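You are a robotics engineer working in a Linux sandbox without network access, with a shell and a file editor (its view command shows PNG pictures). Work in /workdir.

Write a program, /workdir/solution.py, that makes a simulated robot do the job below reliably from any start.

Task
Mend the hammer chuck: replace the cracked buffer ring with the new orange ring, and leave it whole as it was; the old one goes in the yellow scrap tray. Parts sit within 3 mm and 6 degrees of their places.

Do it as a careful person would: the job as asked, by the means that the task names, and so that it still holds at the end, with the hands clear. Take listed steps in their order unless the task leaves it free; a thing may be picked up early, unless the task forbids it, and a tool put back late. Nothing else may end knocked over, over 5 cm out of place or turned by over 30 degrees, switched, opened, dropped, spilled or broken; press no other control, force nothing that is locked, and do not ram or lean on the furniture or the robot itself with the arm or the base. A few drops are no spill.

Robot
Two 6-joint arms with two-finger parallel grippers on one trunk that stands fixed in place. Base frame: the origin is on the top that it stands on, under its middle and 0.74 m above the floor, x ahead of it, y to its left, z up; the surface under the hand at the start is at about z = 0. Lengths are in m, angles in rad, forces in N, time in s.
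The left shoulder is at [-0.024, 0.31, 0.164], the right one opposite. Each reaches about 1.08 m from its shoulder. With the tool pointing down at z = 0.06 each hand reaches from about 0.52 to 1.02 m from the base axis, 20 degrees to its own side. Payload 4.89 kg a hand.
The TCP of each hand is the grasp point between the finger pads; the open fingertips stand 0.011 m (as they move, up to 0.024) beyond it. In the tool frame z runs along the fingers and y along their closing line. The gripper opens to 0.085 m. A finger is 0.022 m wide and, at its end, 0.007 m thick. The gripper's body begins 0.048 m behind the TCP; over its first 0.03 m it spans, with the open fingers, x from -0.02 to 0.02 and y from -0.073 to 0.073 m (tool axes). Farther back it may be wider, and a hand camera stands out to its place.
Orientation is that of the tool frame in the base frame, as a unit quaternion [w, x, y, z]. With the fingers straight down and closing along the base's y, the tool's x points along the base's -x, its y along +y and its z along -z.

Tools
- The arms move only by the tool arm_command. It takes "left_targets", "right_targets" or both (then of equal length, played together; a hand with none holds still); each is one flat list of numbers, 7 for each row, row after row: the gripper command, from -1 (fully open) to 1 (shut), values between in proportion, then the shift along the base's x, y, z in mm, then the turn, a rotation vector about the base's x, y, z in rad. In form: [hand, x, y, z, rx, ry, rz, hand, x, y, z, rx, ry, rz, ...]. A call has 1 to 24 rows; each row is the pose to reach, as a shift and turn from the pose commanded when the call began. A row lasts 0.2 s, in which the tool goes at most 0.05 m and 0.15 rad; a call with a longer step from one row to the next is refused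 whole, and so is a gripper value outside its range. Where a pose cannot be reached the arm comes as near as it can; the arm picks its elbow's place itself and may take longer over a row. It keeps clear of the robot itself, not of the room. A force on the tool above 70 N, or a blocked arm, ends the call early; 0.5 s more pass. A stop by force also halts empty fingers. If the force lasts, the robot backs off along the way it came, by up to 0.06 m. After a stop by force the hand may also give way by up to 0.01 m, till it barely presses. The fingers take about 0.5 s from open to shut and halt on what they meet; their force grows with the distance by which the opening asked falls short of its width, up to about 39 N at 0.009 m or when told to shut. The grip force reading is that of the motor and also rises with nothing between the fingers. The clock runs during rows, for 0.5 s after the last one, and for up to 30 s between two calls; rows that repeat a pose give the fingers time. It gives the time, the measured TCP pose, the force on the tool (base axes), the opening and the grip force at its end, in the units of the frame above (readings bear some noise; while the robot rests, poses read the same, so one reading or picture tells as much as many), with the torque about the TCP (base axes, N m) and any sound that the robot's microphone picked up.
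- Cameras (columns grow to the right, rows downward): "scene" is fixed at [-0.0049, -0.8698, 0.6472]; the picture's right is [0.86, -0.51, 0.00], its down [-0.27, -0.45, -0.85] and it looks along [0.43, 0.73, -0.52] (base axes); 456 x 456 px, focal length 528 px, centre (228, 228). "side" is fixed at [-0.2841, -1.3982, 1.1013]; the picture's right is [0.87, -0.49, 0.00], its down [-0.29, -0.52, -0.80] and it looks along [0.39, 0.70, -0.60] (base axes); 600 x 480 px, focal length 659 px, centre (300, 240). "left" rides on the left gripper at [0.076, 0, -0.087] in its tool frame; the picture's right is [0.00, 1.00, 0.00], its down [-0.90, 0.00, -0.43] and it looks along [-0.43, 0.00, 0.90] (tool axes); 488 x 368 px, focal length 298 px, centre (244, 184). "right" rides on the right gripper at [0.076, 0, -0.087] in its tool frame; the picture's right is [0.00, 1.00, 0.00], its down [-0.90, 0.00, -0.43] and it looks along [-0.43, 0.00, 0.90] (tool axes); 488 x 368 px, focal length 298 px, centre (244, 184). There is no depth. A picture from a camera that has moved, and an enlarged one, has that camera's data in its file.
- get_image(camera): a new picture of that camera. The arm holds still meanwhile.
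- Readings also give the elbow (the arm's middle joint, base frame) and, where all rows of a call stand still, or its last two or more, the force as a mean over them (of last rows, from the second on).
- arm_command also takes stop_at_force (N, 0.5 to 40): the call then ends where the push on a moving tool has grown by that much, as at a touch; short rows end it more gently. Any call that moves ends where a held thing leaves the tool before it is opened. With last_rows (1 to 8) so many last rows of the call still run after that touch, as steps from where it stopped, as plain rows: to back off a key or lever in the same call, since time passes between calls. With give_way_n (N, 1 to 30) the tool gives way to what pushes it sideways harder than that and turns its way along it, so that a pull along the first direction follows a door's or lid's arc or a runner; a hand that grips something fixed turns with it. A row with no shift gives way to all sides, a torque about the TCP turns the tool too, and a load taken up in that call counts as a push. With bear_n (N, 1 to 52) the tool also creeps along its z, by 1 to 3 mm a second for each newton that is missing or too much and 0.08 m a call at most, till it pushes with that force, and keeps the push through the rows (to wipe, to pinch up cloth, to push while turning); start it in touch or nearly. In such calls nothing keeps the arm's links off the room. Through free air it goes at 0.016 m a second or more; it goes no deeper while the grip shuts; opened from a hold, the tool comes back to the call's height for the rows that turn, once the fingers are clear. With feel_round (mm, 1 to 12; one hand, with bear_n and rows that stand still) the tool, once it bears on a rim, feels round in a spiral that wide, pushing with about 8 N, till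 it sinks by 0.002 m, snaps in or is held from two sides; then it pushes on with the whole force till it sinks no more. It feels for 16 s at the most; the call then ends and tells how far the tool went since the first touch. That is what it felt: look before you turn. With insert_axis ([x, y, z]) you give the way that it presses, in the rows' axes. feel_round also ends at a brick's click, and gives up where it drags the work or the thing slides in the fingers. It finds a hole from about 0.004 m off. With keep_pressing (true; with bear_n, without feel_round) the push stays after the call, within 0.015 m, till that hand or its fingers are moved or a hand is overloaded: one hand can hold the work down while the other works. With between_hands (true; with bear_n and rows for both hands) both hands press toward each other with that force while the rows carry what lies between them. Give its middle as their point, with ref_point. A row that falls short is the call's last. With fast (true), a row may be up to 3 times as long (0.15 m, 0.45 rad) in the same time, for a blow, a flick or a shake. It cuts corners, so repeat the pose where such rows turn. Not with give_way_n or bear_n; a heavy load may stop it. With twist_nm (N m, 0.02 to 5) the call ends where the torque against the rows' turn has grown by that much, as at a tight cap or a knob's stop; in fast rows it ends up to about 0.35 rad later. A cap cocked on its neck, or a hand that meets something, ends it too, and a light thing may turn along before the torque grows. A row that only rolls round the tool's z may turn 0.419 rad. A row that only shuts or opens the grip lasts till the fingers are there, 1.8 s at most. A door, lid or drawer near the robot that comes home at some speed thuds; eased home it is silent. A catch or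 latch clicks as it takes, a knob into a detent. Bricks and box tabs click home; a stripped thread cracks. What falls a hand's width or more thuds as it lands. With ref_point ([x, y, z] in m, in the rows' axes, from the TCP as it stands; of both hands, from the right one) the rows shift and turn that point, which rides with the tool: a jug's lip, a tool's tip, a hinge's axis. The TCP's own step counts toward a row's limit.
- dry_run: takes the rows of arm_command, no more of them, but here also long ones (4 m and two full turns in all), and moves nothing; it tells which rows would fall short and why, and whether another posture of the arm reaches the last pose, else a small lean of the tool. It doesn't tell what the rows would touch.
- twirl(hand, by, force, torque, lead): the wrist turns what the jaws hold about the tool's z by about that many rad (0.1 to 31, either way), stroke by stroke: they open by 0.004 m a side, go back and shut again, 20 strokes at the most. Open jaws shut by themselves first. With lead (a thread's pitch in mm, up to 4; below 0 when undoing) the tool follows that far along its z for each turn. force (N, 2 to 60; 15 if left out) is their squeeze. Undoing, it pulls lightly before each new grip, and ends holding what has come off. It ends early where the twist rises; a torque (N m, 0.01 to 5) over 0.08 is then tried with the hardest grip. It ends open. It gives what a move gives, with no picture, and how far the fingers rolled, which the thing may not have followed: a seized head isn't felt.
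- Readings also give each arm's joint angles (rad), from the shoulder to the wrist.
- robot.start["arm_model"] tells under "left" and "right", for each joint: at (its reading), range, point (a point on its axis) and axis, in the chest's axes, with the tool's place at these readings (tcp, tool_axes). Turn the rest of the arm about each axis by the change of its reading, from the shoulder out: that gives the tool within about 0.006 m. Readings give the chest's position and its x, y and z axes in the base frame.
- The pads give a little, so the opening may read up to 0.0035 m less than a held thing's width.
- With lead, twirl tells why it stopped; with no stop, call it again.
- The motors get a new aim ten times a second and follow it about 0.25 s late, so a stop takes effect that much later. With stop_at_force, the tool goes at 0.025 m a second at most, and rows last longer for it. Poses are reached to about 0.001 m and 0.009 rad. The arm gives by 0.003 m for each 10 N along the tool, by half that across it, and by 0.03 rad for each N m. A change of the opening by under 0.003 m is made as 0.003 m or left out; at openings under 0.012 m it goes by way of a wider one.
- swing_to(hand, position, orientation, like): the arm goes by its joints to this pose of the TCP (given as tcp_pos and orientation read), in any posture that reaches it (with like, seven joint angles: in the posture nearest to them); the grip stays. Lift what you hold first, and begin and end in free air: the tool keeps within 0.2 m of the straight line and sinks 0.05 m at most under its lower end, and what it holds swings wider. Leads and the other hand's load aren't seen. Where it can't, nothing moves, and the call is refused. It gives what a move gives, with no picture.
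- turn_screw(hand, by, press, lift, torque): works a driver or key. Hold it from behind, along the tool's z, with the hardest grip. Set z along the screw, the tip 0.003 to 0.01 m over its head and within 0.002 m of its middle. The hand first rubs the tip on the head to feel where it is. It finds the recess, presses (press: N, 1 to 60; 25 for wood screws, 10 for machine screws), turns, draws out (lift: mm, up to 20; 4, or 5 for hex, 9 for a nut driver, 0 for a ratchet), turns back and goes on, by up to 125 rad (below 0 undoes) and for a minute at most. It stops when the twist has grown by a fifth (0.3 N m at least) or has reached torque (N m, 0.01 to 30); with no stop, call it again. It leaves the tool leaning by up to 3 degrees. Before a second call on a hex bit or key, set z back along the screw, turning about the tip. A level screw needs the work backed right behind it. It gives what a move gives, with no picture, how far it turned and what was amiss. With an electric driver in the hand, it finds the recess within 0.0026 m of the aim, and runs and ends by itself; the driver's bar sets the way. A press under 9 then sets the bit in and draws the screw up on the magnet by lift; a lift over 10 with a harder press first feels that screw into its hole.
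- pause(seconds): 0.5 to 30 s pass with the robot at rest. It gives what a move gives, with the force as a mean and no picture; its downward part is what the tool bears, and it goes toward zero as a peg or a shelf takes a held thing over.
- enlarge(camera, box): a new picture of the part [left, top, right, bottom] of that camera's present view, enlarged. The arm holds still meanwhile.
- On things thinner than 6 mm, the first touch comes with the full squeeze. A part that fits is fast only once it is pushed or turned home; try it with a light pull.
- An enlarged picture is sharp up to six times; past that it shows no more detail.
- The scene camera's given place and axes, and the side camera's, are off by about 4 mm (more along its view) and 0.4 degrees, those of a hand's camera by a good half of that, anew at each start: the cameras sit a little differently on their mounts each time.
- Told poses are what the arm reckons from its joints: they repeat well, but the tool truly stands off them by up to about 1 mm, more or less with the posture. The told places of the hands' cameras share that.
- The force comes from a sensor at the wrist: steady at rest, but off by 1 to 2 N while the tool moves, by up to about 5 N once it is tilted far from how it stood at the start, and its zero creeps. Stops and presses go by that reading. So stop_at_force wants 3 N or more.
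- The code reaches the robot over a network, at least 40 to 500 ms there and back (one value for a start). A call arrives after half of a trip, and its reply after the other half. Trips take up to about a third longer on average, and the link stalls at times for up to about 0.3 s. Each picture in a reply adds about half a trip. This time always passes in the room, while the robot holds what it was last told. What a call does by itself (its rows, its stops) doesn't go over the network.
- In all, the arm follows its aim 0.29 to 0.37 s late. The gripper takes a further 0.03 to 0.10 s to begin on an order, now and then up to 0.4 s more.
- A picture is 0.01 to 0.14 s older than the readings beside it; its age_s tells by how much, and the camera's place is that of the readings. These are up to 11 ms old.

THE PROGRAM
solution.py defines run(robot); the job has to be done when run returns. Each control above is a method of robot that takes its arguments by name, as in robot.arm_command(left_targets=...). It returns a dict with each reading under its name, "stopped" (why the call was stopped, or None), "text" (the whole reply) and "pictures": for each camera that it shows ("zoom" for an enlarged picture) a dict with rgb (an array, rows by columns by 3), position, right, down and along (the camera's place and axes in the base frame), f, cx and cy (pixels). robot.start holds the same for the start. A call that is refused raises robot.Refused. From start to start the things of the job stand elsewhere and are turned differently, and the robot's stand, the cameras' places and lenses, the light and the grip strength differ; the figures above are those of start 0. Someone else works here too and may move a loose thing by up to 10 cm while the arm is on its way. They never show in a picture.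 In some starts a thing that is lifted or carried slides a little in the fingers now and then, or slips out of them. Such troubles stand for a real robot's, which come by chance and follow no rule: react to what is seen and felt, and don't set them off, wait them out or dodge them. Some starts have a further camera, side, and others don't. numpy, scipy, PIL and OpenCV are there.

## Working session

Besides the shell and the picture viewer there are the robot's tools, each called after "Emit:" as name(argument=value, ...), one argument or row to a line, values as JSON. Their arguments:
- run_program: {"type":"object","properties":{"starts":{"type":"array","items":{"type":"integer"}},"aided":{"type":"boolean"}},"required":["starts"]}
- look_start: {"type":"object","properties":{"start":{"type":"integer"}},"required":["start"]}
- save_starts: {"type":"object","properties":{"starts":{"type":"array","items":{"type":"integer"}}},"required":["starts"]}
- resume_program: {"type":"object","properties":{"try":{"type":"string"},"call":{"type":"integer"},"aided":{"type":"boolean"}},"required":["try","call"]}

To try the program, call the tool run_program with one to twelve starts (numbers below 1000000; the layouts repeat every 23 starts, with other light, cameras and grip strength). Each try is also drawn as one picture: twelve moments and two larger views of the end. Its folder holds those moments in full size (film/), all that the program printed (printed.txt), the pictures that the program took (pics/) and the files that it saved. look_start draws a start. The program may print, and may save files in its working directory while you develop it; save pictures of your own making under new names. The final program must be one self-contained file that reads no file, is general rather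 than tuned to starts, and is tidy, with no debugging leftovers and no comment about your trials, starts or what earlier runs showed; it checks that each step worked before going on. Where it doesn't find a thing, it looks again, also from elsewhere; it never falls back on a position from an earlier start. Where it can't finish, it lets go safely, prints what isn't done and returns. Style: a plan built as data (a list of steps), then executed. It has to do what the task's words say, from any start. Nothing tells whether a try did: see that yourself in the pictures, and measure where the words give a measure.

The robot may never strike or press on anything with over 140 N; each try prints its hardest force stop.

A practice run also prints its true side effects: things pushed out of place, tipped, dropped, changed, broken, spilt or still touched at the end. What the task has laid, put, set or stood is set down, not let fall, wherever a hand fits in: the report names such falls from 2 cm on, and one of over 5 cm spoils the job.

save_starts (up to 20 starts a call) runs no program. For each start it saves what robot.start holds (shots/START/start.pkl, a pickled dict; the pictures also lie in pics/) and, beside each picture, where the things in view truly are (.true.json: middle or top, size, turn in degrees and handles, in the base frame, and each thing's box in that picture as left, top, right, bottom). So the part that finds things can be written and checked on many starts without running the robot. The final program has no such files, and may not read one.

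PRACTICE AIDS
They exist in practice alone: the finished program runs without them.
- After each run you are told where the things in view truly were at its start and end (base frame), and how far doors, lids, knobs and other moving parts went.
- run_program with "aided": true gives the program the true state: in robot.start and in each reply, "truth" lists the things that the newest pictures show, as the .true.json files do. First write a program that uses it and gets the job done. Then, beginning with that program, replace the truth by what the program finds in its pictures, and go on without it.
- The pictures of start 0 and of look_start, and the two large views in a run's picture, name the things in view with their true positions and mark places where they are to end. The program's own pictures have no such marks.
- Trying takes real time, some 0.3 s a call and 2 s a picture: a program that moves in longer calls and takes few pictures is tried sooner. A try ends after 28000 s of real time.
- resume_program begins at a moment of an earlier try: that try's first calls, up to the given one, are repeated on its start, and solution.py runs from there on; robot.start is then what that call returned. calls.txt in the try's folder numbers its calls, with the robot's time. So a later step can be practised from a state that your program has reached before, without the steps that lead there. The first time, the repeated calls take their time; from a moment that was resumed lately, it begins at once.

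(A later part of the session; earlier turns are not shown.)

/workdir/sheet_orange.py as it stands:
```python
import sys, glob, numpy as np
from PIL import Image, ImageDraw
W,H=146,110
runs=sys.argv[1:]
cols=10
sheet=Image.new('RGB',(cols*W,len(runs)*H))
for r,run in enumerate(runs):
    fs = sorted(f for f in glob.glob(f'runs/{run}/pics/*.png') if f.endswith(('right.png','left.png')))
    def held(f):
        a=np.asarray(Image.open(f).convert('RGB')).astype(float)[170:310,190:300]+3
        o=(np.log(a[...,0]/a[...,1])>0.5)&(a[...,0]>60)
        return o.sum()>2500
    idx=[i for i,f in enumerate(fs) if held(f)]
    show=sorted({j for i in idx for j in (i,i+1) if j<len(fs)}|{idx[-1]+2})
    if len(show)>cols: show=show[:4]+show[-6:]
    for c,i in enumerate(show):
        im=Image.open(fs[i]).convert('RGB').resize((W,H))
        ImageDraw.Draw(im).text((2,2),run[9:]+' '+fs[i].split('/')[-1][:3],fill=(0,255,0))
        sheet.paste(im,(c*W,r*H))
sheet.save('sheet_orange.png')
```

Emit:
run_program(
  starts=[133,134,135,136,137,138,139,140,141,142,143,144],
)

```text
start 133: the program ran to its end; ended at 423 s after 294 calls; force stops 0; side effects: none; picture: runs/084_start133/film.png
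truly, at the start (base frame, m): hammer nose barrel middle [0.332, -0.213, 0.064], turned -110.0 degrees; orange ring middle [0.243, -0.375, 0.007], turned -72.0 degrees; grey grip sleeve middle [0.332, -0.213, 0.083], turned -110.0 degrees; black dust cap middle [0.332, -0.213, 0.12], turned -110.0 degrees; scrap tray top [0.383, -0.361, 0.004], turned 25.0 degrees; short bronze ring gear middle [0.416, -0.6, 0.007], turned -90.0 degrees; tall black ring gear middle [0.326, -0.6, 0.01], turned -90.0 degrees; gearbox end cover middle [0.503, -0.6, 0.008], turned -90.0 degrees; yellow scrap tray middle [0.383, -0.361, 0.015], turned 25.0 degrees; gearbox housing middle [0.336, -0.72, 0.038], turned -90.0 degrees; hammer chuck leaflet middle [0.603, -0.202, 0.133], turned -97.0 degrees; large ball bearing middle [0.426, -0.73, 0.005], turned -90.0 degrees; upper drill shell middle [0.392, 0.118, 0.012], turned -90.0 degrees; grey terminal block middle [0.491, 0.215, 0.015], turned -90.0 degrees
truly, at the end (base frame, m): hammer nose barrel middle [0.332, -0.214, 0.064], turned -110.0 degrees; orange ring middle [0.332, -0.214, 0.069], turned -69.0 degrees; grey grip sleeve middle [0.332, -0.214, 0.083], turned -110.0 degrees; black dust cap middle [0.332, -0.214, 0.12], turned -110.0 degrees; cracked buffer ring middle [0.384, -0.362, 0.011], turned -176.0 degrees; scrap tray top [0.383, -0.361, 0.004], turned 25.0 degrees; yellow scrap tray middle [0.383, -0.361, 0.015], turned 25.0 degrees; hammer chuck leaflet middle [0.603, -0.202, 0.133], turned -97.0 degrees
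The chuck is mended and the cracked ring lies in the scrap tray.

start 134: the program ran to its end; ended at 678 s after 362 calls; force stops 0; side effects: none; picture: runs/084_start134/film.png
truly, at the start (base frame, m): hammer nose barrel middle [0.305, -0.387, 0.064], turned -72.0 degrees; orange ring middle [0.42, -0.334, 0.007], turned 70.0 degrees; grey grip sleeve middle [0.305, -0.387, 0.083], turned -72.0 degrees; black dust cap middle [0.305, -0.387, 0.12], turned -72.0 degrees; scrap tray top [0.471, -0.52, 0.004], turned -90.0 degrees; upper drill shell middle [0.392, -0.032, 0.012], turned -90.0 degrees; drill battery middle [0.259, 0.015, 0.024], turned -90.0 degrees; grey terminal block middle [0.491, 0.065, 0.015], turned -90.0 degrees; tall black ring gear middle [0.326, -0.75, 0.01], turned -90.0 degrees; gearbox housing middle [0.336, -0.87, 0.038], turned -90.0 degrees; green control board middle [0.491, 0.125, 0.016], turned -90.0 degrees; lower drill shell middle [0.337, 0.166, 0.018], turned -90.0 degrees; blue capacitor middle [0.491, 0.18, 0.015], turned -90.0 degrees; short bronze ring gear middle [0.416, -0.75, 0.007], turned -90.0 degrees; cordless drill leaflet middle [0.637, 0.195, 0.133], turned -90.0 degrees; large ball bearing middle [0.426, -0.88, 0.005], turned -90.0 degrees
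truly, at the end (base frame, m): hammer nose barrel middle [0.304, -0.386, 0.064], turned -72.0 degrees; orange ring middle [0.304, -0.386, 0.069], turned 67.0 degrees; grey grip sleeve middle [0.304, -0.386, 0.083], turned -72.0 degrees; black dust cap middle [0.304, -0.386, 0.12], turned -72.0 degrees; cracked buffer ring middle [0.472, -0.52, 0.011], turned -142.0 degrees; scrap tray top [0.471, -0.52, 0.004], turned -90.0 degrees; yellow scrap tray middle [0.471, -0.52, 0.015], turned -90.0 degrees; hammer chuck leaflet middle [0.637, -0.402, 0.133], turned -88.0 degrees
cracked ring: it is not seen between the fingers
The chuck is mended and the cracked ring lies in the scrap tray.

start 135: the program ran to its end; ended at 501 s after 328 calls; force stops 0; side effects: none; picture: runs/084_start135/film.png
truly, at the start (base frame, m): hammer nose barrel middle [0.433, -0.182, 0.064], turned -116.0 degrees; orange ring middle [0.227, -0.353, 0.007], turned -141.0 degrees; grey grip sleeve middle [0.433, -0.182, 0.083], turned -116.0 degrees; black dust cap middle [0.433, -0.182, 0.12], turned -116.0 degrees; scrap tray top [0.471, -0.37, 0.004], turned -90.0 degrees; gearbox end cover middle [0.503, -0.6, 0.008], turned -90.0 degrees; short bronze ring gear middle [0.416, -0.6, 0.007], turned -90.0 degrees; yellow scrap tray middle [0.471, -0.37, 0.015], turned -90.0 degrees; tall black ring gear middle [0.326, -0.6, 0.01], turned -90.0 degrees; upper drill shell middle [0.392, 0.118, 0.012], turned -90.0 degrees; large ball bearing middle [0.426, -0.73, 0.005], turned -90.0 degrees; gearbox housing middle [0.336, -0.72, 0.038], turned -90.0 degrees; hammer chuck leaflet middle [0.64, -0.23, 0.133], turned -90.0 degrees; drill battery middle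 [0.259, 0.165, 0.024], turned -90.0 degrees; mixer gearbox leaflet middle [0.648, -0.845, 0.133], turned -90.0 degrees; grey terminal block middle [0.491, 0.215, 0.015], turned -90.0 degrees
truly, at the end (base frame, m): hammer nose barrel middle [0.432, -0.181, 0.064], turned -116.0 degrees; orange ring middle [0.432, -0.181, 0.069], turned -141.0 degrees; grey grip sleeve middle [0.433, -0.181, 0.083], turned -116.0 degrees; black dust cap middle [0.432, -0.181, 0.12], turned -115.0 degrees; cracked buffer ring middle [0.464, -0.369, 0.011], turned -73.0 degrees; scrap tray top [0.471, -0.37, 0.004], turned -90.0 degrees; hammer chuck leaflet middle [0.64, -0.23, 0.133], turned -90.0 degrees; yellow scrap tray middle [0.471, -0.37, 0.015], turned -90.0 degrees; upper drill shell middle [0.392, 0.118, 0.012], turned -90.0 degrees
cracked ring: it is not seen between the fingers
The chuck is mended and the cracked ring lies in the scrap tray.

start 136: the program ran to its end; ended at 454 s after 303 calls; force stops 0; side effects: none; picture: runs/084_start136/film.png
truly, at the start (base frame, m): hammer nose barrel middle [0.334, -0.184, 0.064], turned -137.0 degrees; orange ring middle [0.258, -0.422, 0.007], turned -131.0 degrees; grey grip sleeve middle [0.334, -0.184, 0.083], turned -137.0 degrees; black dust cap middle [0.334, -0.184, 0.12], turned -137.0 degrees; scrap tray top [0.375, -0.337, 0.004], turned 12.0 degrees; short bronze ring gear middle [0.416, -0.6, 0.007], turned -90.0 degrees; gearbox end cover middle [0.503, -0.6, 0.008], turned -90.0 degrees; yellow scrap tray middle [0.375, -0.337, 0.015], turned 12.0 degrees; tall black ring gear middle [0.326, -0.6, 0.01], turned -90.0 degrees; hammer chuck leaflet middle [0.578,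 -0.189, 0.133], turned -92.0 degrees; large ball bearing middle [0.426, -0.73, 0.005], turned -90.0 degrees; gearbox housing middle [0.336, -0.72, 0.038], turned -90.0 degrees; upper drill shell middle [0.392, 0.118, 0.012], turned -90.0 degrees; drill battery middle [0.259, 0.165, 0.024], turned -90.0 degrees
truly, at the end (base frame, m): hammer nose barrel middle [0.334, -0.184, 0.064], turned -137.0 degrees; orange ring middle [0.334, -0.184, 0.069], turned -129.0 degrees; grey grip sleeve middle [0.334, -0.184, 0.083], turned -137.0 degrees; black dust cap middle [0.334, -0.184, 0.12], turned -139.0 degrees; cracked buffer ring middle [0.376, -0.332, 0.011], turned 114.0 degrees; scrap tray top [0.375, -0.337, 0.004], turned 12.0 degrees; hammer chuck leaflet middle [0.578, -0.189, 0.133], turned -92.0 degrees; yellow scrap tray middle [0.375, -0.337, 0.015], turned 12.0 degrees; upper drill shell middle [0.392, 0.118, 0.012], turned -90.0 degrees
The chuck is mended and the cracked ring lies in the scrap tray.

start 137: the program ran to its end; ended at 542 s after 342 calls; force stops 0; side effects: none; picture: runs/084_start137/film.png
truly, at the start (base frame, m): hammer nose barrel middle [0.425, -0.115, 0.064], turned -108.0 degrees; orange ring middle [0.265, -0.407, 0.007], turned 33.0 degrees; grey grip sleeve middle [0.425, -0.115, 0.083], turned -108.0 degrees; black dust cap middle [0.425, -0.115, 0.12], turned -108.0 degrees; scrap tray top [0.428, -0.333, 0.004], turned 147.0 degrees; yellow scrap tray middle [0.428, -0.333, 0.015], turned 147.0 degrees; hammer chuck leaflet middle [0.629, -0.247, 0.133], turned -87.0 degrees; short bronze ring gear middle [0.416, -0.6, 0.007], turned -90.0 degrees; gearbox end cover middle [0.503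, -0.6, 0.008], turned -90.0 degrees; tall black ring gear middle [0.326, -0.6, 0.01], turned -90.0 degrees; upper drill shell middle [0.392, 0.118, 0.012], turned -90.0 degrees; grey terminal block middle [0.491, 0.215, 0.015], turned -90.0 degrees; large ball bearing middle [0.426, -0.73, 0.005], turned -90.0 degrees; gearbox housing middle [0.336, -0.72, 0.038], turned -90.0 degrees
truly, at the end (base frame, m): hammer nose barrel middle [0.425, -0.115, 0.064], turned -108.0 degrees; orange ring middle [0.425, -0.115, 0.069], turned 36.0 degrees; grey grip sleeve middle [0.425, -0.115, 0.083], turned -142.0 degrees; black dust cap middle [0.425, -0.115, 0.12], turned -109.0 degrees; scrap tray top [0.428, -0.333, 0.004], turned 147.0 degrees; hammer chuck leaflet middle [0.629, -0.247, 0.133], turned -87.0 degrees; upper drill shell middle [0.392, 0.118, 0.012], turned -90.0 degrees; yellow scrap tray middle [0.428, -0.333, 0.015], turned 147.0 degrees
grip sleeve: it sits badly in the fingers
The chuck is mended and the cracked ring lies in the scrap tray.

start 138: the program ran to its end; ended at 419 s after 294 calls; force stops 0; side effects: none; picture: runs/084_start138/film.png
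truly, at the start (base frame, m): hammer nose barrel middle [0.394, -0.145, 0.064], turned -63.0 degrees; orange ring middle [0.321, -0.308, 0.007], turned 14.0 degrees; grey grip sleeve middle [0.394, -0.145, 0.083], turned -63.0 degrees; black dust cap middle [0.394, -0.145, 0.12], turned -63.0 degrees; scrap tray top [0.471, -0.37, 0.004], turned -90.0 degrees; upper drill shell middle [0.392, 0.118, 0.012], turned -90.0 degrees; yellow scrap tray middle [0.471, -0.37, 0.015], turned -90.0 degrees; hammer chuck leaflet middle [0.64, -0.2, 0.133], turned -93.0 degrees; short bronze ring gear middle [0.416, -0.6, 0.007], turned -90.0 degrees; tall black ring gear middle [0.326, -0.6, 0.01], turned -90.0 degrees; drill battery middle [0.259, 0.165, 0.024], turned -90.0 degrees; gearbox end cover middle [0.503, -0.6, 0.008], turned -90.0 degrees; grey terminal block middle [0.491, 0.215, 0.015], turned -90.0 degrees; gearbox housing middle [0.336, -0.72, 0.038], turned -90.0 degrees
truly, at the end (base frame, m): hammer nose barrel middle [0.394, -0.145, 0.064], turned -63.0 degrees; orange ring middle [0.394, -0.145, 0.069], turned 15.0 degrees; grey grip sleeve middle [0.394, -0.145, 0.083], turned -65.0 degrees; black dust cap middle [0.394, -0.145, 0.12], turned -67.0 degrees; cracked buffer ring middle [0.472, -0.371, 0.011], turned -158.0 degrees; scrap tray top [0.471, -0.37, 0.004], turned -90.0 degrees; hammer chuck leaflet middle [0.64, -0.2, 0.133], turned -93.0 degrees; green control board middle [0.491, 0.275, 0.016], turned -90.0 degrees; grey terminal block middle [0.491, 0.215, 0.015], turned -90.0 degrees; lower drill shell middle [0.337, 0.316, 0.018], turned -90.0 degrees; cordless drill leaflet middle [0.637, 0.345, 0.133], turned -90.0 degrees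; blue capacitor middle [0.491, 0.33, 0.015], turned -90.0 degrees; upper drill shell middle [0.392, 0.118, 0.012], turned -90.0 degrees; drill battery middle [0.259, 0.165, 0.024], turned -90.0 degrees; drill motor middle [0.494, 0.41, 0.018], turned -90.0 degrees; yellow scrap tray middle [0.471, -0.37, 0.015], turned -90.0 degrees
The chuck is mended and the cracked ring lies in the scrap tray.

start 139: the program ran to its end; ended at 646 s after 386 calls; force stops 0; side effects: none; picture: runs/084_start139/film.png
truly, at the start (base frame, m): hammer nose barrel middle [0.205, -0.333, 0.064], turned -35.0 degrees; orange ring middle [0.399, -0.225, 0.007], turned 86.0 degrees; grey grip sleeve middle [0.205, -0.333, 0.083], turned -35.0 degrees; black dust cap middle [0.205, -0.333, 0.12], turned -35.0 degrees; scrap tray top [0.471, -0.37, 0.004], turned -90.0 degrees; upper drill shell middle [0.392, 0.118, 0.012], turned -90.0 degrees; yellow scrap tray middle [0.471, -0.37, 0.015], turned -90.0 degrees; hammer chuck leaflet middle [0.629, -0.239, 0.133], turned -90.0 degrees; drill battery middle [0.259, 0.165, 0.024], turned -90.0 degrees; tall black ring gear middle [0.326, -0.6, 0.01], turned -90.0 degrees; grey terminal block middle [0.491, 0.215, 0.015], turned -90.0 degrees; short bronze ring gear middle [0.416, -0.6, 0.007], turned -90.0 degrees
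truly, at the end (base frame, m): hammer nose barrel middle [0.206, -0.333, 0.064], turned -35.0 degrees; orange ring middle [0.206, -0.333, 0.069], turned -9.0 degrees; grey grip sleeve middle [0.205, -0.333, 0.083], turned -36.0 degrees; black dust cap middle [0.206, -0.333, 0.12], turned -112.0 degrees; cracked buffer ring middle [0.469, -0.37, 0.011], turned -48.0 degrees; scrap tray top [0.471, -0.37, 0.004], turned -90.0 degrees; yellow scrap tray middle [0.471, -0.37, 0.015], turned -90.0 degrees; tall black ring gear middle [0.326, -0.6, 0.01], turned -90.0 degrees
dust cap: the barrel could not be seen from several sides
cracked ring: it is not seen between the fingers
cracked ring: it is not seen between the fingers
stop ring: the fingers did not close on it
The chuck is mended and the cracked ring lies in the scrap tray.

start 140: the program ran to its end; ended at 489 s after 308 calls; force stops 0; side effects: none; picture: runs/084_start140/film.png
truly, at the start (base frame, m): hammer nose barrel middle [0.417, -0.155, 0.064], turned -93.0 degrees; orange ring middle [0.347, -0.302, 0.007], turned 60.0 degrees; grey grip sleeve middle [0.417, -0.155, 0.083], turned -93.0 degrees; black dust cap middle [0.417, -0.155, 0.12], turned -93.0 degrees; scrap tray top [0.471, -0.37, 0.004], turned -90.0 degrees; hammer chuck leaflet middle [0.638, -0.232, 0.133], turned -91.0 degrees; upper drill shell middle [0.392, 0.118, 0.012], turned -90.0 degrees; yellow scrap tray middle [0.471, -0.37, 0.015], turned -90.0 degrees; grey terminal block middle [0.491, 0.215, 0.015], turned -90.0 degrees; short bronze ring gear middle [0.416, -0.6, 0.007], turned -90.0 degrees; tall black ring gear middle [0.326, -0.6, 0.01], turned -90.0 degrees; gearbox end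 cover middle [0.503, -0.6, 0.008], turned -90.0 degrees; cordless drill leaflet middle [0.637, 0.345, 0.133], turned -90.0 degrees
truly, at the end (base frame, m): hammer nose barrel middle [0.417, -0.155, 0.064], turned -93.0 degrees; orange ring middle [0.417, -0.155, 0.069], turned 62.0 degrees; grey grip sleeve middle [0.417, -0.155, 0.083], turned -93.0 degrees; black dust cap middle [0.417, -0.155, 0.12], turned -94.0 degrees; cracked buffer ring middle [0.468, -0.371, 0.011], turned 162.0 degrees; scrap tray top [0.471, -0.37, 0.004], turned -90.0 degrees; hammer chuck leaflet middle [0.638, -0.232, 0.133], turned -91.0 degrees; green control board middle [0.491, 0.275, 0.016], turned -90.0 degrees; grey terminal block middle [0.491, 0.215, 0.015], turned -90.0 degrees; lower drill shell middle [0.337, 0.316, 0.018], turned -90.0 degrees; cordless drill leaflet middle [0.637, 0.345, 0.133], turned -90.0 degrees; blue capacitor middle [0.491, 0.33, 0.015], turned -90.0 degrees; upper drill shell middle [0.392, 0.118, 0.012], turned -90.0 degrees; drill battery middle [0.259, 0.165, 0.024], turned -90.0 degrees; yellow scrap tray middle [0.471, -0.37, 0.015], turned -90.0 degrees
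stop ring: it slipped out of the fingers
The chuck is mended and the cracked ring lies in the scrap tray.

start 141: the program ran to its end; ended at 511 s after 313 calls; force stops 0; side effects: none; picture: runs/084_start141/film.png
truly, at the start (base frame, m): hammer nose barrel middle [0.38, -0.355, 0.064], turned -127.0 degrees; orange ring middle [0.36, -0.529, 0.007], turned -161.0 degrees; grey grip sleeve middle [0.38, -0.355, 0.083], turned -127.0 degrees; black dust cap middle [0.38, -0.355, 0.12], turned -127.0 degrees; scrap tray top [0.169, -0.598, 0.004], turned -174.0 degrees; cordless drill leaflet middle [0.637, 0.145, 0.133], turned -90.0 degrees; tall black ring gear middle [0.326, -0.8, 0.01], turned -90.0 degrees; grey terminal block middle [0.491, 0.015, 0.015], turned -90.0 degrees; green control board middle [0.491, 0.075, 0.016], turned -90.0 degrees; short bronze ring gear middle [0.416, -0.8, 0.007], turned -90.0 degrees; gearbox housing middle [0.336, -0.92, 0.038], turned -90.0 degrees; upper drill shell middle [0.392, -0.082, 0.012], turned -90.0 degrees; blue capacitor middle [0.491, 0.13, 0.015], turned -90.0 degrees; large ball bearing middle [0.426, -0.93, 0.005], turned -90.0 degrees; gearbox end cover middle [0.503, -0.8, 0.008], turned -90.0 degrees; lower drill shell middle [0.337, 0.116, 0.018], turned -90.0 degrees
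truly, at the end (base frame, m): hammer nose barrel middle [0.38, -0.355, 0.064], turned -127.0 degrees; orange ring middle [0.38, -0.355, 0.069], turned -158.0 degrees; grey grip sleeve middle [0.38, -0.355, 0.083], turned -125.0 degrees; black dust cap middle [0.38, -0.355, 0.12], turned -128.0 degrees; cracked buffer ring middle [0.167, -0.597, 0.011], turned 74.0 degrees; scrap tray top [0.169, -0.598, 0.004], turned -174.0 degrees; hammer chuck leaflet middle [0.628, -0.347, 0.133], turned -90.0 degrees; drill motor middle [0.494, 0.21, 0.018], turned -90.0 degrees; cordless drill leaflet middle [0.637, 0.145, 0.133], turned -90.0 degrees; blue capacitor middle [0.491, 0.13, 0.015], turned -90.0 degrees; lower drill shell middle [0.337, 0.116, 0.018], turned -90.0 degrees; green control board middle [0.491, 0.075, 0.016], turned -90.0 degrees; trigger switch middle [0.251, 0.338, 0.016], turned -90.0 degrees; upper drill shell middle [0.392, -0.082, 0.012], turned -90.0 degrees; grey terminal block middle [0.491, 0.015, 0.015], turned -90.0 degrees
stop ring: it slipped out of the fingers
The chuck is mended and the cracked ring lies in the scrap tray.

start 142: the program ran to its end; ended at 516 s after 329 calls; force stops 0; side effects: none; picture: runs/084_start142/film.png
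truly, at the start (base frame, m): hammer nose barrel middle [0.291, -0.41, 0.064], turned -87.0 degrees; orange ring middle [0.293, -0.28, 0.007], turned -45.0 degrees; grey grip sleeve middle [0.291, -0.41, 0.083], turned -87.0 degrees; black dust cap middle [0.291, -0.41, 0.12], turned -87.0 degrees; scrap tray top [0.421, -0.47, 0.004], turned -90.0 degrees; gearbox housing middle [0.286, -0.82, 0.038], turned -90.0 degrees; large ball bearing middle [0.376, -0.83, 0.005], turned -90.0 degrees; upper drill shell middle [0.342, 0.018, 0.012], turned -90.0 degrees; grey terminal block middle [0.441, 0.115, 0.015], turned -90.0 degrees; short bronze ring gear middle [0.366, -0.7, 0.007], turned -90.0 degrees; tall black ring gear middle [0.276, -0.7, 0.01], turned -90.0 degrees; mixer gearbox leaflet middle [0.598, -0.945, 0.133], turned -90.0 degrees; cordless drill leaflet middle [0.587, 0.245, 0.133], turned -90.0 degrees; gearbox end cover middle [0.453, -0.7, 0.008], turned -90.0 degrees; hammer chuck leaflet middle [0.586, -0.348, 0.133], turned -88.0 degrees; output carrier middle [0.446, -1.062, 0.034], turned -90.0 degrees
truly, at the end (base frame, m): hammer nose barrel middle [0.291, -0.41, 0.064], turned -87.0 degrees; orange ring middle [0.291, -0.411, 0.069], turned -49.0 degrees; grey grip sleeve middle [0.291, -0.41, 0.083], turned -86.0 degrees; black dust cap middle [0.291, -0.41, 0.12], turned -56.0 degrees; cracked buffer ring middle [0.422, -0.47, 0.011], turned -175.0 degrees; scrap tray top [0.421, -0.47, 0.004], turned -90.0 degrees; yellow scrap tray middle [0.421, -0.47, 0.015], turned -90.0 degrees; hammer chuck leaflet middle [0.586, -0.348, 0.133], turned -88.0 degrees
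The chuck is mended and the cracked ring lies in the scrap tray.

start 143: the program ran to its end; ended at 565 s after 367 calls; force stops 0; side effects: none; picture: runs/084_start143/film.png
truly, at the start (base frame, m): hammer nose barrel middle [0.429, -0.356, 0.064], turned -142.0 degrees; orange ring middle [0.261, -0.429, 0.007], turned 131.0 degrees; grey grip sleeve middle [0.429, -0.356, 0.083], turned -142.0 degrees; black dust cap middle [0.429, -0.356, 0.12], turned -142.0 degrees; scrap tray top [0.471, -0.52, 0.004], turned -90.0 degrees; cordless drill leaflet middle [0.637, 0.195, 0.133], turned -90.0 degrees; yellow scrap tray middle [0.471, -0.52, 0.015], turned -90.0 degrees; grey terminal block middle [0.491, 0.065, 0.015], turned -90.0 degrees; green control board middle [0.491, 0.125, 0.016], turned -90.0 degrees; upper drill shell middle [0.392, -0.032, 0.012], turned -90.0 degrees; hammer chuck leaflet middle [0.643, -0.387, 0.133], turned -89.0 degrees; blue capacitor middle [0.491, 0.18, 0.015], turned -90.0 degrees; short bronze ring gear middle [0.416, -0.75, 0.007], turned -90.0 degrees; tall black ring gear middle [0.326, -0.75, 0.01], turned -90.0 degrees; gearbox end cover middle [0.503, -0.75, 0.008], turned -90.0 degrees; drill motor middle [0.494, 0.26, 0.018], turned -90.0 degrees
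truly, at the end (base frame, m): hammer nose barrel middle [0.428, -0.356, 0.064], turned -142.0 degrees; orange ring middle [0.428, -0.356, 0.069], turned 125.0 degrees; bronze stop ring middle [0.429, -0.356, 0.081], turned -143.0 degrees; grey grip sleeve middle [0.429, -0.356, 0.083], turned -143.0 degrees; black dust cap middle [0.428, -0.356, 0.12], turned -142.0 degrees; cracked buffer ring middle [0.47, -0.52, 0.011], turned -158.0 degrees; scrap tray top [0.472, -0.52, 0.004], turned -90.0 degrees; hammer chuck leaflet middle [0.643, -0.387, 0.133], turned -89.0 degrees; drill motor middle [0.494, 0.26, 0.018], turned -90.0 degrees; cordless drill leaflet middle [0.637, 0.195, 0.133], turned -90.0 degrees; blue capacitor middle [0.491, 0.18, 0.015], turned -90.0 degrees; yellow scrap tray middle [0.472, -0.52, 0.015], turned -90.0 degrees; lower drill shell middle [0.337, 0.166, 0.018], turned -90.0 degrees; green control board middle [0.491, 0.125, 0.016], turned -90.0 degrees; grey terminal block middle [0.491, 0.065, 0.015], turned -90.0 degrees; trigger switch middle [0.251, 0.388, 0.016], turned -90.0 degrees
cracked ring: it is not seen between the fingers
The chuck is mended and the cracked ring lies in the scrap tray.

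start 144: the program ran to its end; ended at 495 s after 351 calls; force stops 0; side effects: none; picture: runs/084_start144/film.png
truly, at the start (base frame, m): hammer nose barrel middle [0.401, -0.134, 0.064], turned -124.0 degrees; orange ring middle [0.191, -0.266, 0.007], turned 131.0 degrees; grey grip sleeve middle [0.401, -0.134, 0.083], turned -124.0 degrees; black dust cap middle [0.401, -0.134, 0.12], turned -124.0 degrees; scrap tray top [0.405, -0.319, 0.004], turned -132.0 degrees; short bronze ring gear middle [0.416, -0.6, 0.007], turned -90.0 degrees; gearbox end cover middle [0.503, -0.6, 0.008], turned -90.0 degrees; tall black ring gear middle [0.326, -0.6, 0.01], turned -90.0 degrees; gearbox housing middle [0.336, -0.72, 0.038], turned -90.0 degrees; large ball bearing middle [0.426, -0.73, 0.005], turned -90.0 degrees; yellow scrap tray middle [0.405, -0.319, 0.015], turned -132.0 degrees; upper drill shell middle [0.392, 0.118, 0.012], turned -90.0 degrees; drill battery middle [0.259, 0.165, 0.024], turned -90.0 degrees; hammer chuck leaflet middle [0.612, -0.22, 0.133], turned -87.0 degrees; mixer gearbox leaflet middle [0.648, -0.845, 0.133], turned -90.0 degrees; grey terminal block middle [0.491, 0.215, 0.015], turned -90.0 degrees
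truly, at the end (base frame, m): hammer nose barrel middle [0.4, -0.134, 0.064], turned -124.0 degrees; orange ring middle [0.4, -0.134, 0.069], turned 128.0 degrees; grey grip sleeve middle [0.4, -0.134, 0.083], turned -127.0 degrees; black dust cap middle [0.4, -0.134, 0.12], turned -125.0 degrees; cracked buffer ring middle [0.401, -0.321, 0.011], turned 130.0 degrees; scrap tray top [0.405, -0.319, 0.004], turned -132.0 degrees; hammer chuck leaflet middle [0.612, -0.22, 0.133], turned -87.0 degrees; yellow scrap tray middle [0.405, -0.319, 0.015], turned -132.0 degrees; upper drill shell middle [0.392, 0.118, 0.012], turned -90.0 degrees
orange ring: it slipped out of the fingers
stop ring: it slipped out of the fingers
The chuck is mended and the cracked ring lies in the scrap tray.
```

```bash
cd /workdir && python3 - <<'EOF'
import glob,numpy as np
from PIL import Image, ImageDraw
def hand(run): return sorted(f for f in glob.glob(f'runs/{run}/pics/*.png') if f.endswith(('right.png','left.png')))
W,H=170,128
rows=[]
fs=hand('084_start137'); rows.append(('137',[f for f in fs if 160<=int(f.split('/')[-1][:3])][:4]+fs[-5:]))
for s in ('134','135','139','143'):
    fs=hand('084_start'+s)
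    def brown(f):
        a=np.asarray(Image.open(f).convert('RGB')).astype(float)[170:310,190:300]+3
        return ((np.log(a[...,2]/a[...,1])<-0.55)&(np.log(a[...,0]/a[...,1])<0.5)&(a[...,0]>60)).sum()>2000
    k=[i for i,f in enumerate(fs) if i>15 and brown(f)][0]
    rows.append((s,fs[k+3:k+12]))
sheet=Image.new('RGB',(9*W,len(rows)*H))
for r,(s,fs) in enumerate(rows):
    for c,f in enumerate(fs):
        im=Image.open(f).convert('RGB').resize((W,H)); ImageDraw.Draw(im).text((2,2),s+' '+f.split('/')[-1][:3],fill=(0,255,0)); sheet.paste(im,(c*W,r*H))
sheet.save('m.png')
EOF
python3 sheet_orange.py $(cd runs; ls -d 084_*); ls runs/084_start137/film
```

```text
00_0s.png
01_16s.png
02_41s.png
03_77s.png
04_105s.png
05_130s.png
06_168s.png
07_214s.png
08_266s.png
09_355s.png
10_443s.png
11_542s.png
```

View /workdir/m.png

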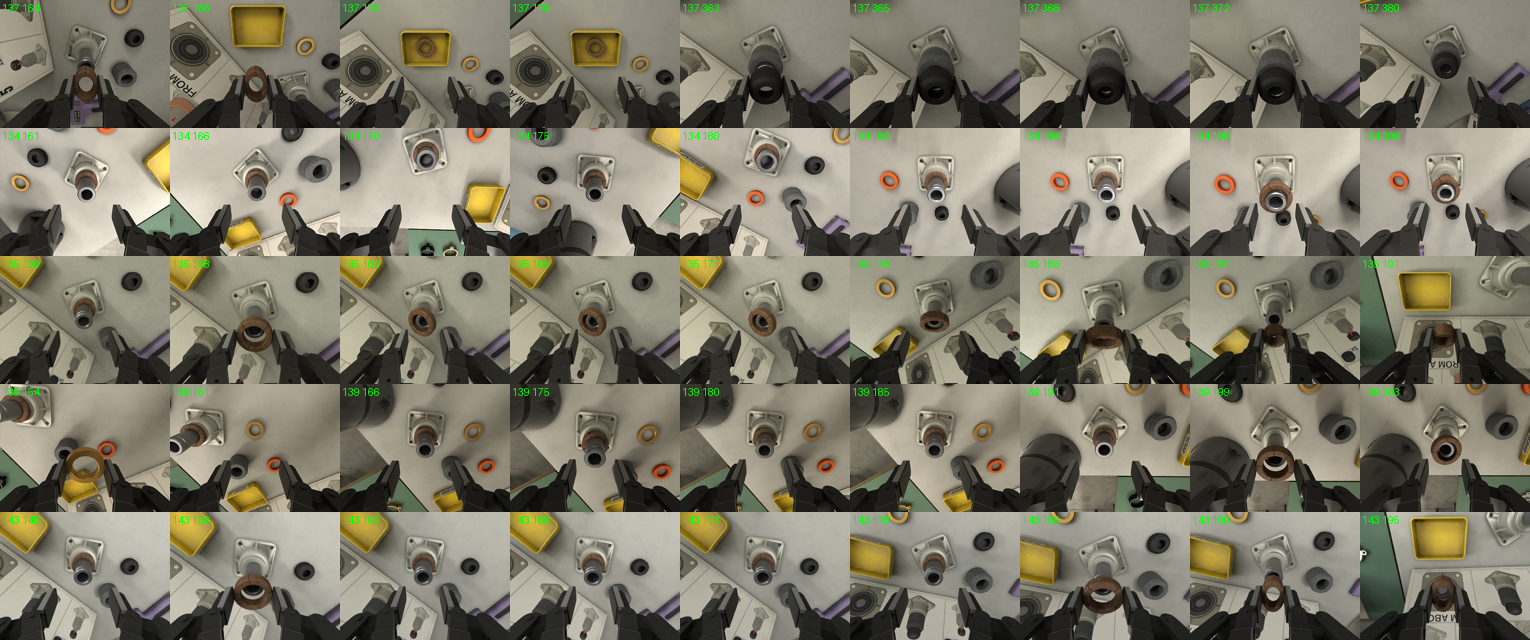

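View /workdir/sheet_orange.png

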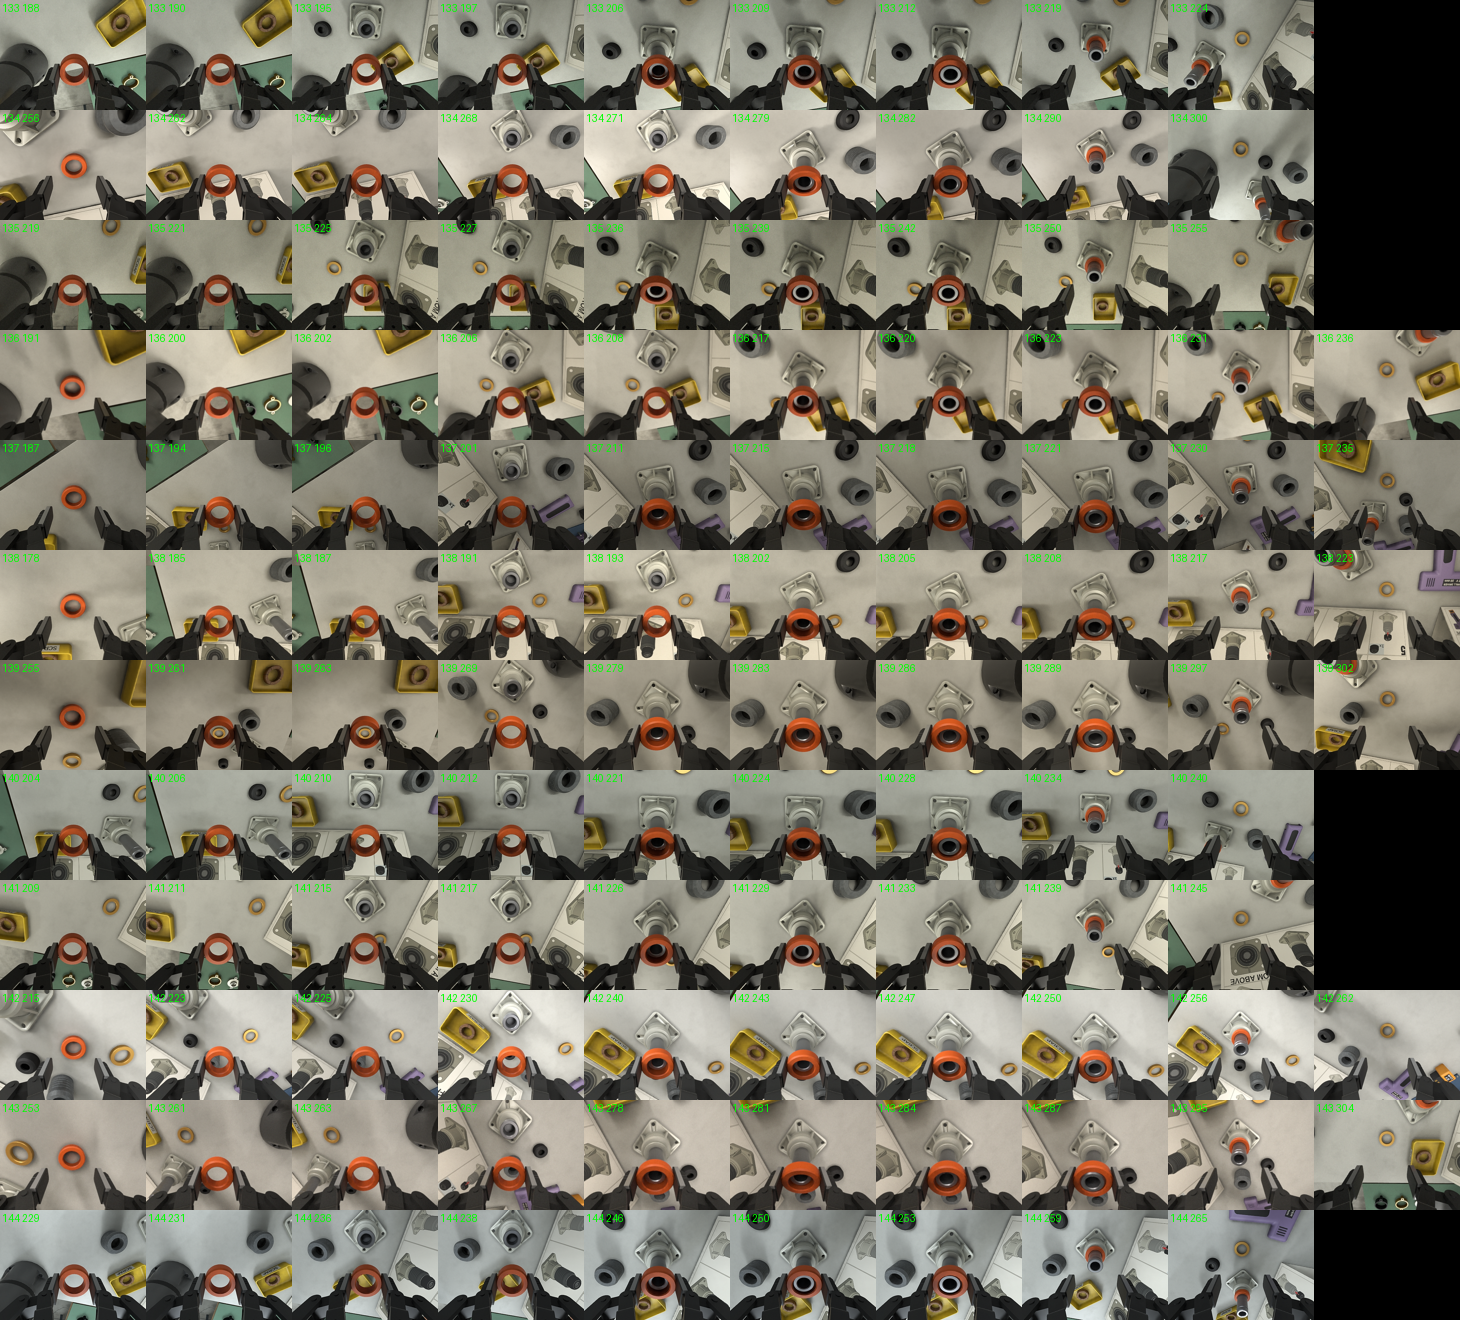

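View /workdir/runs/084_start137/film.png

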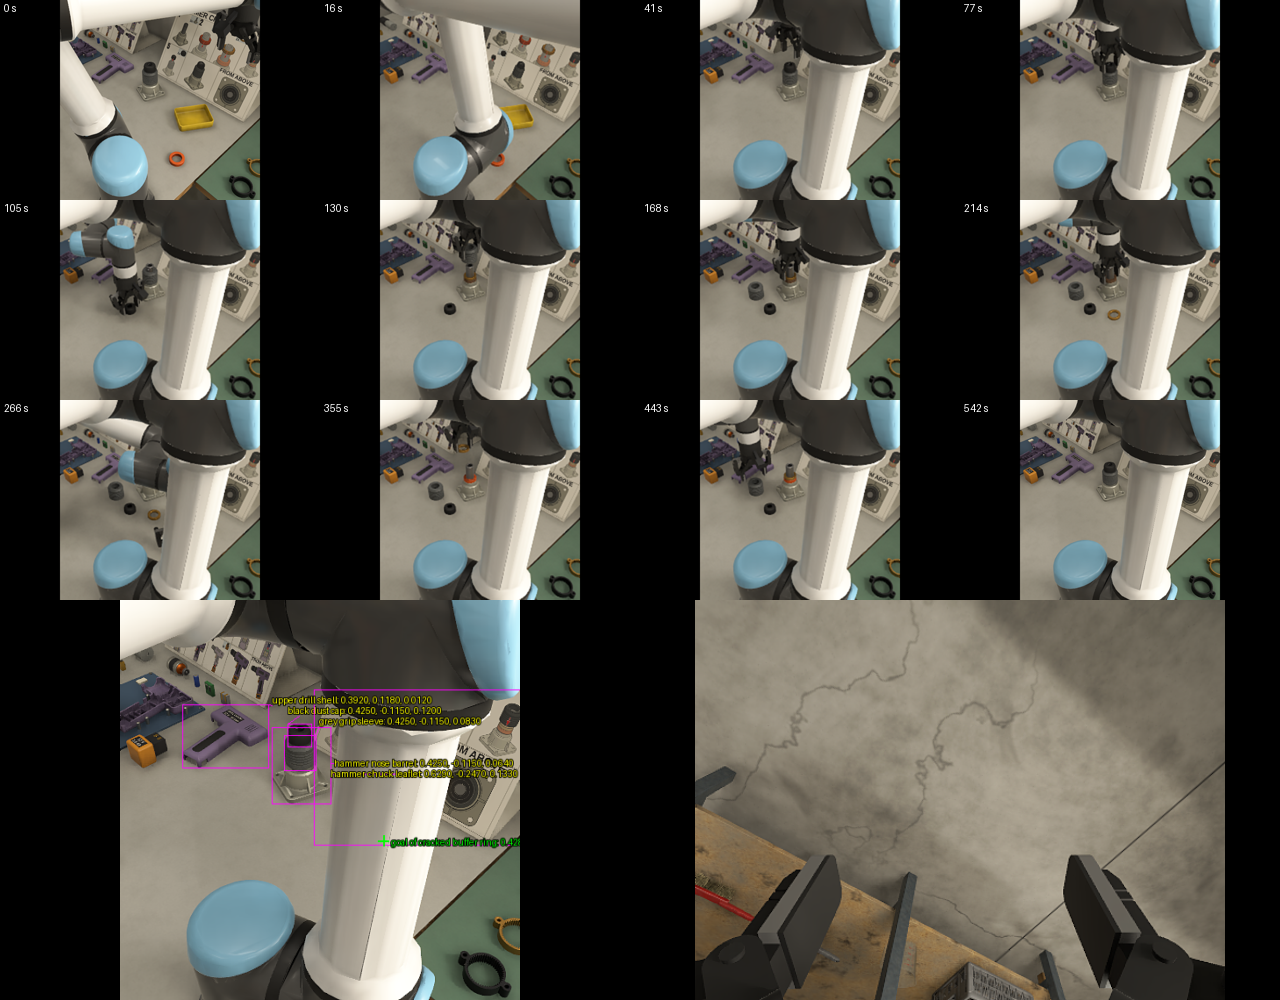

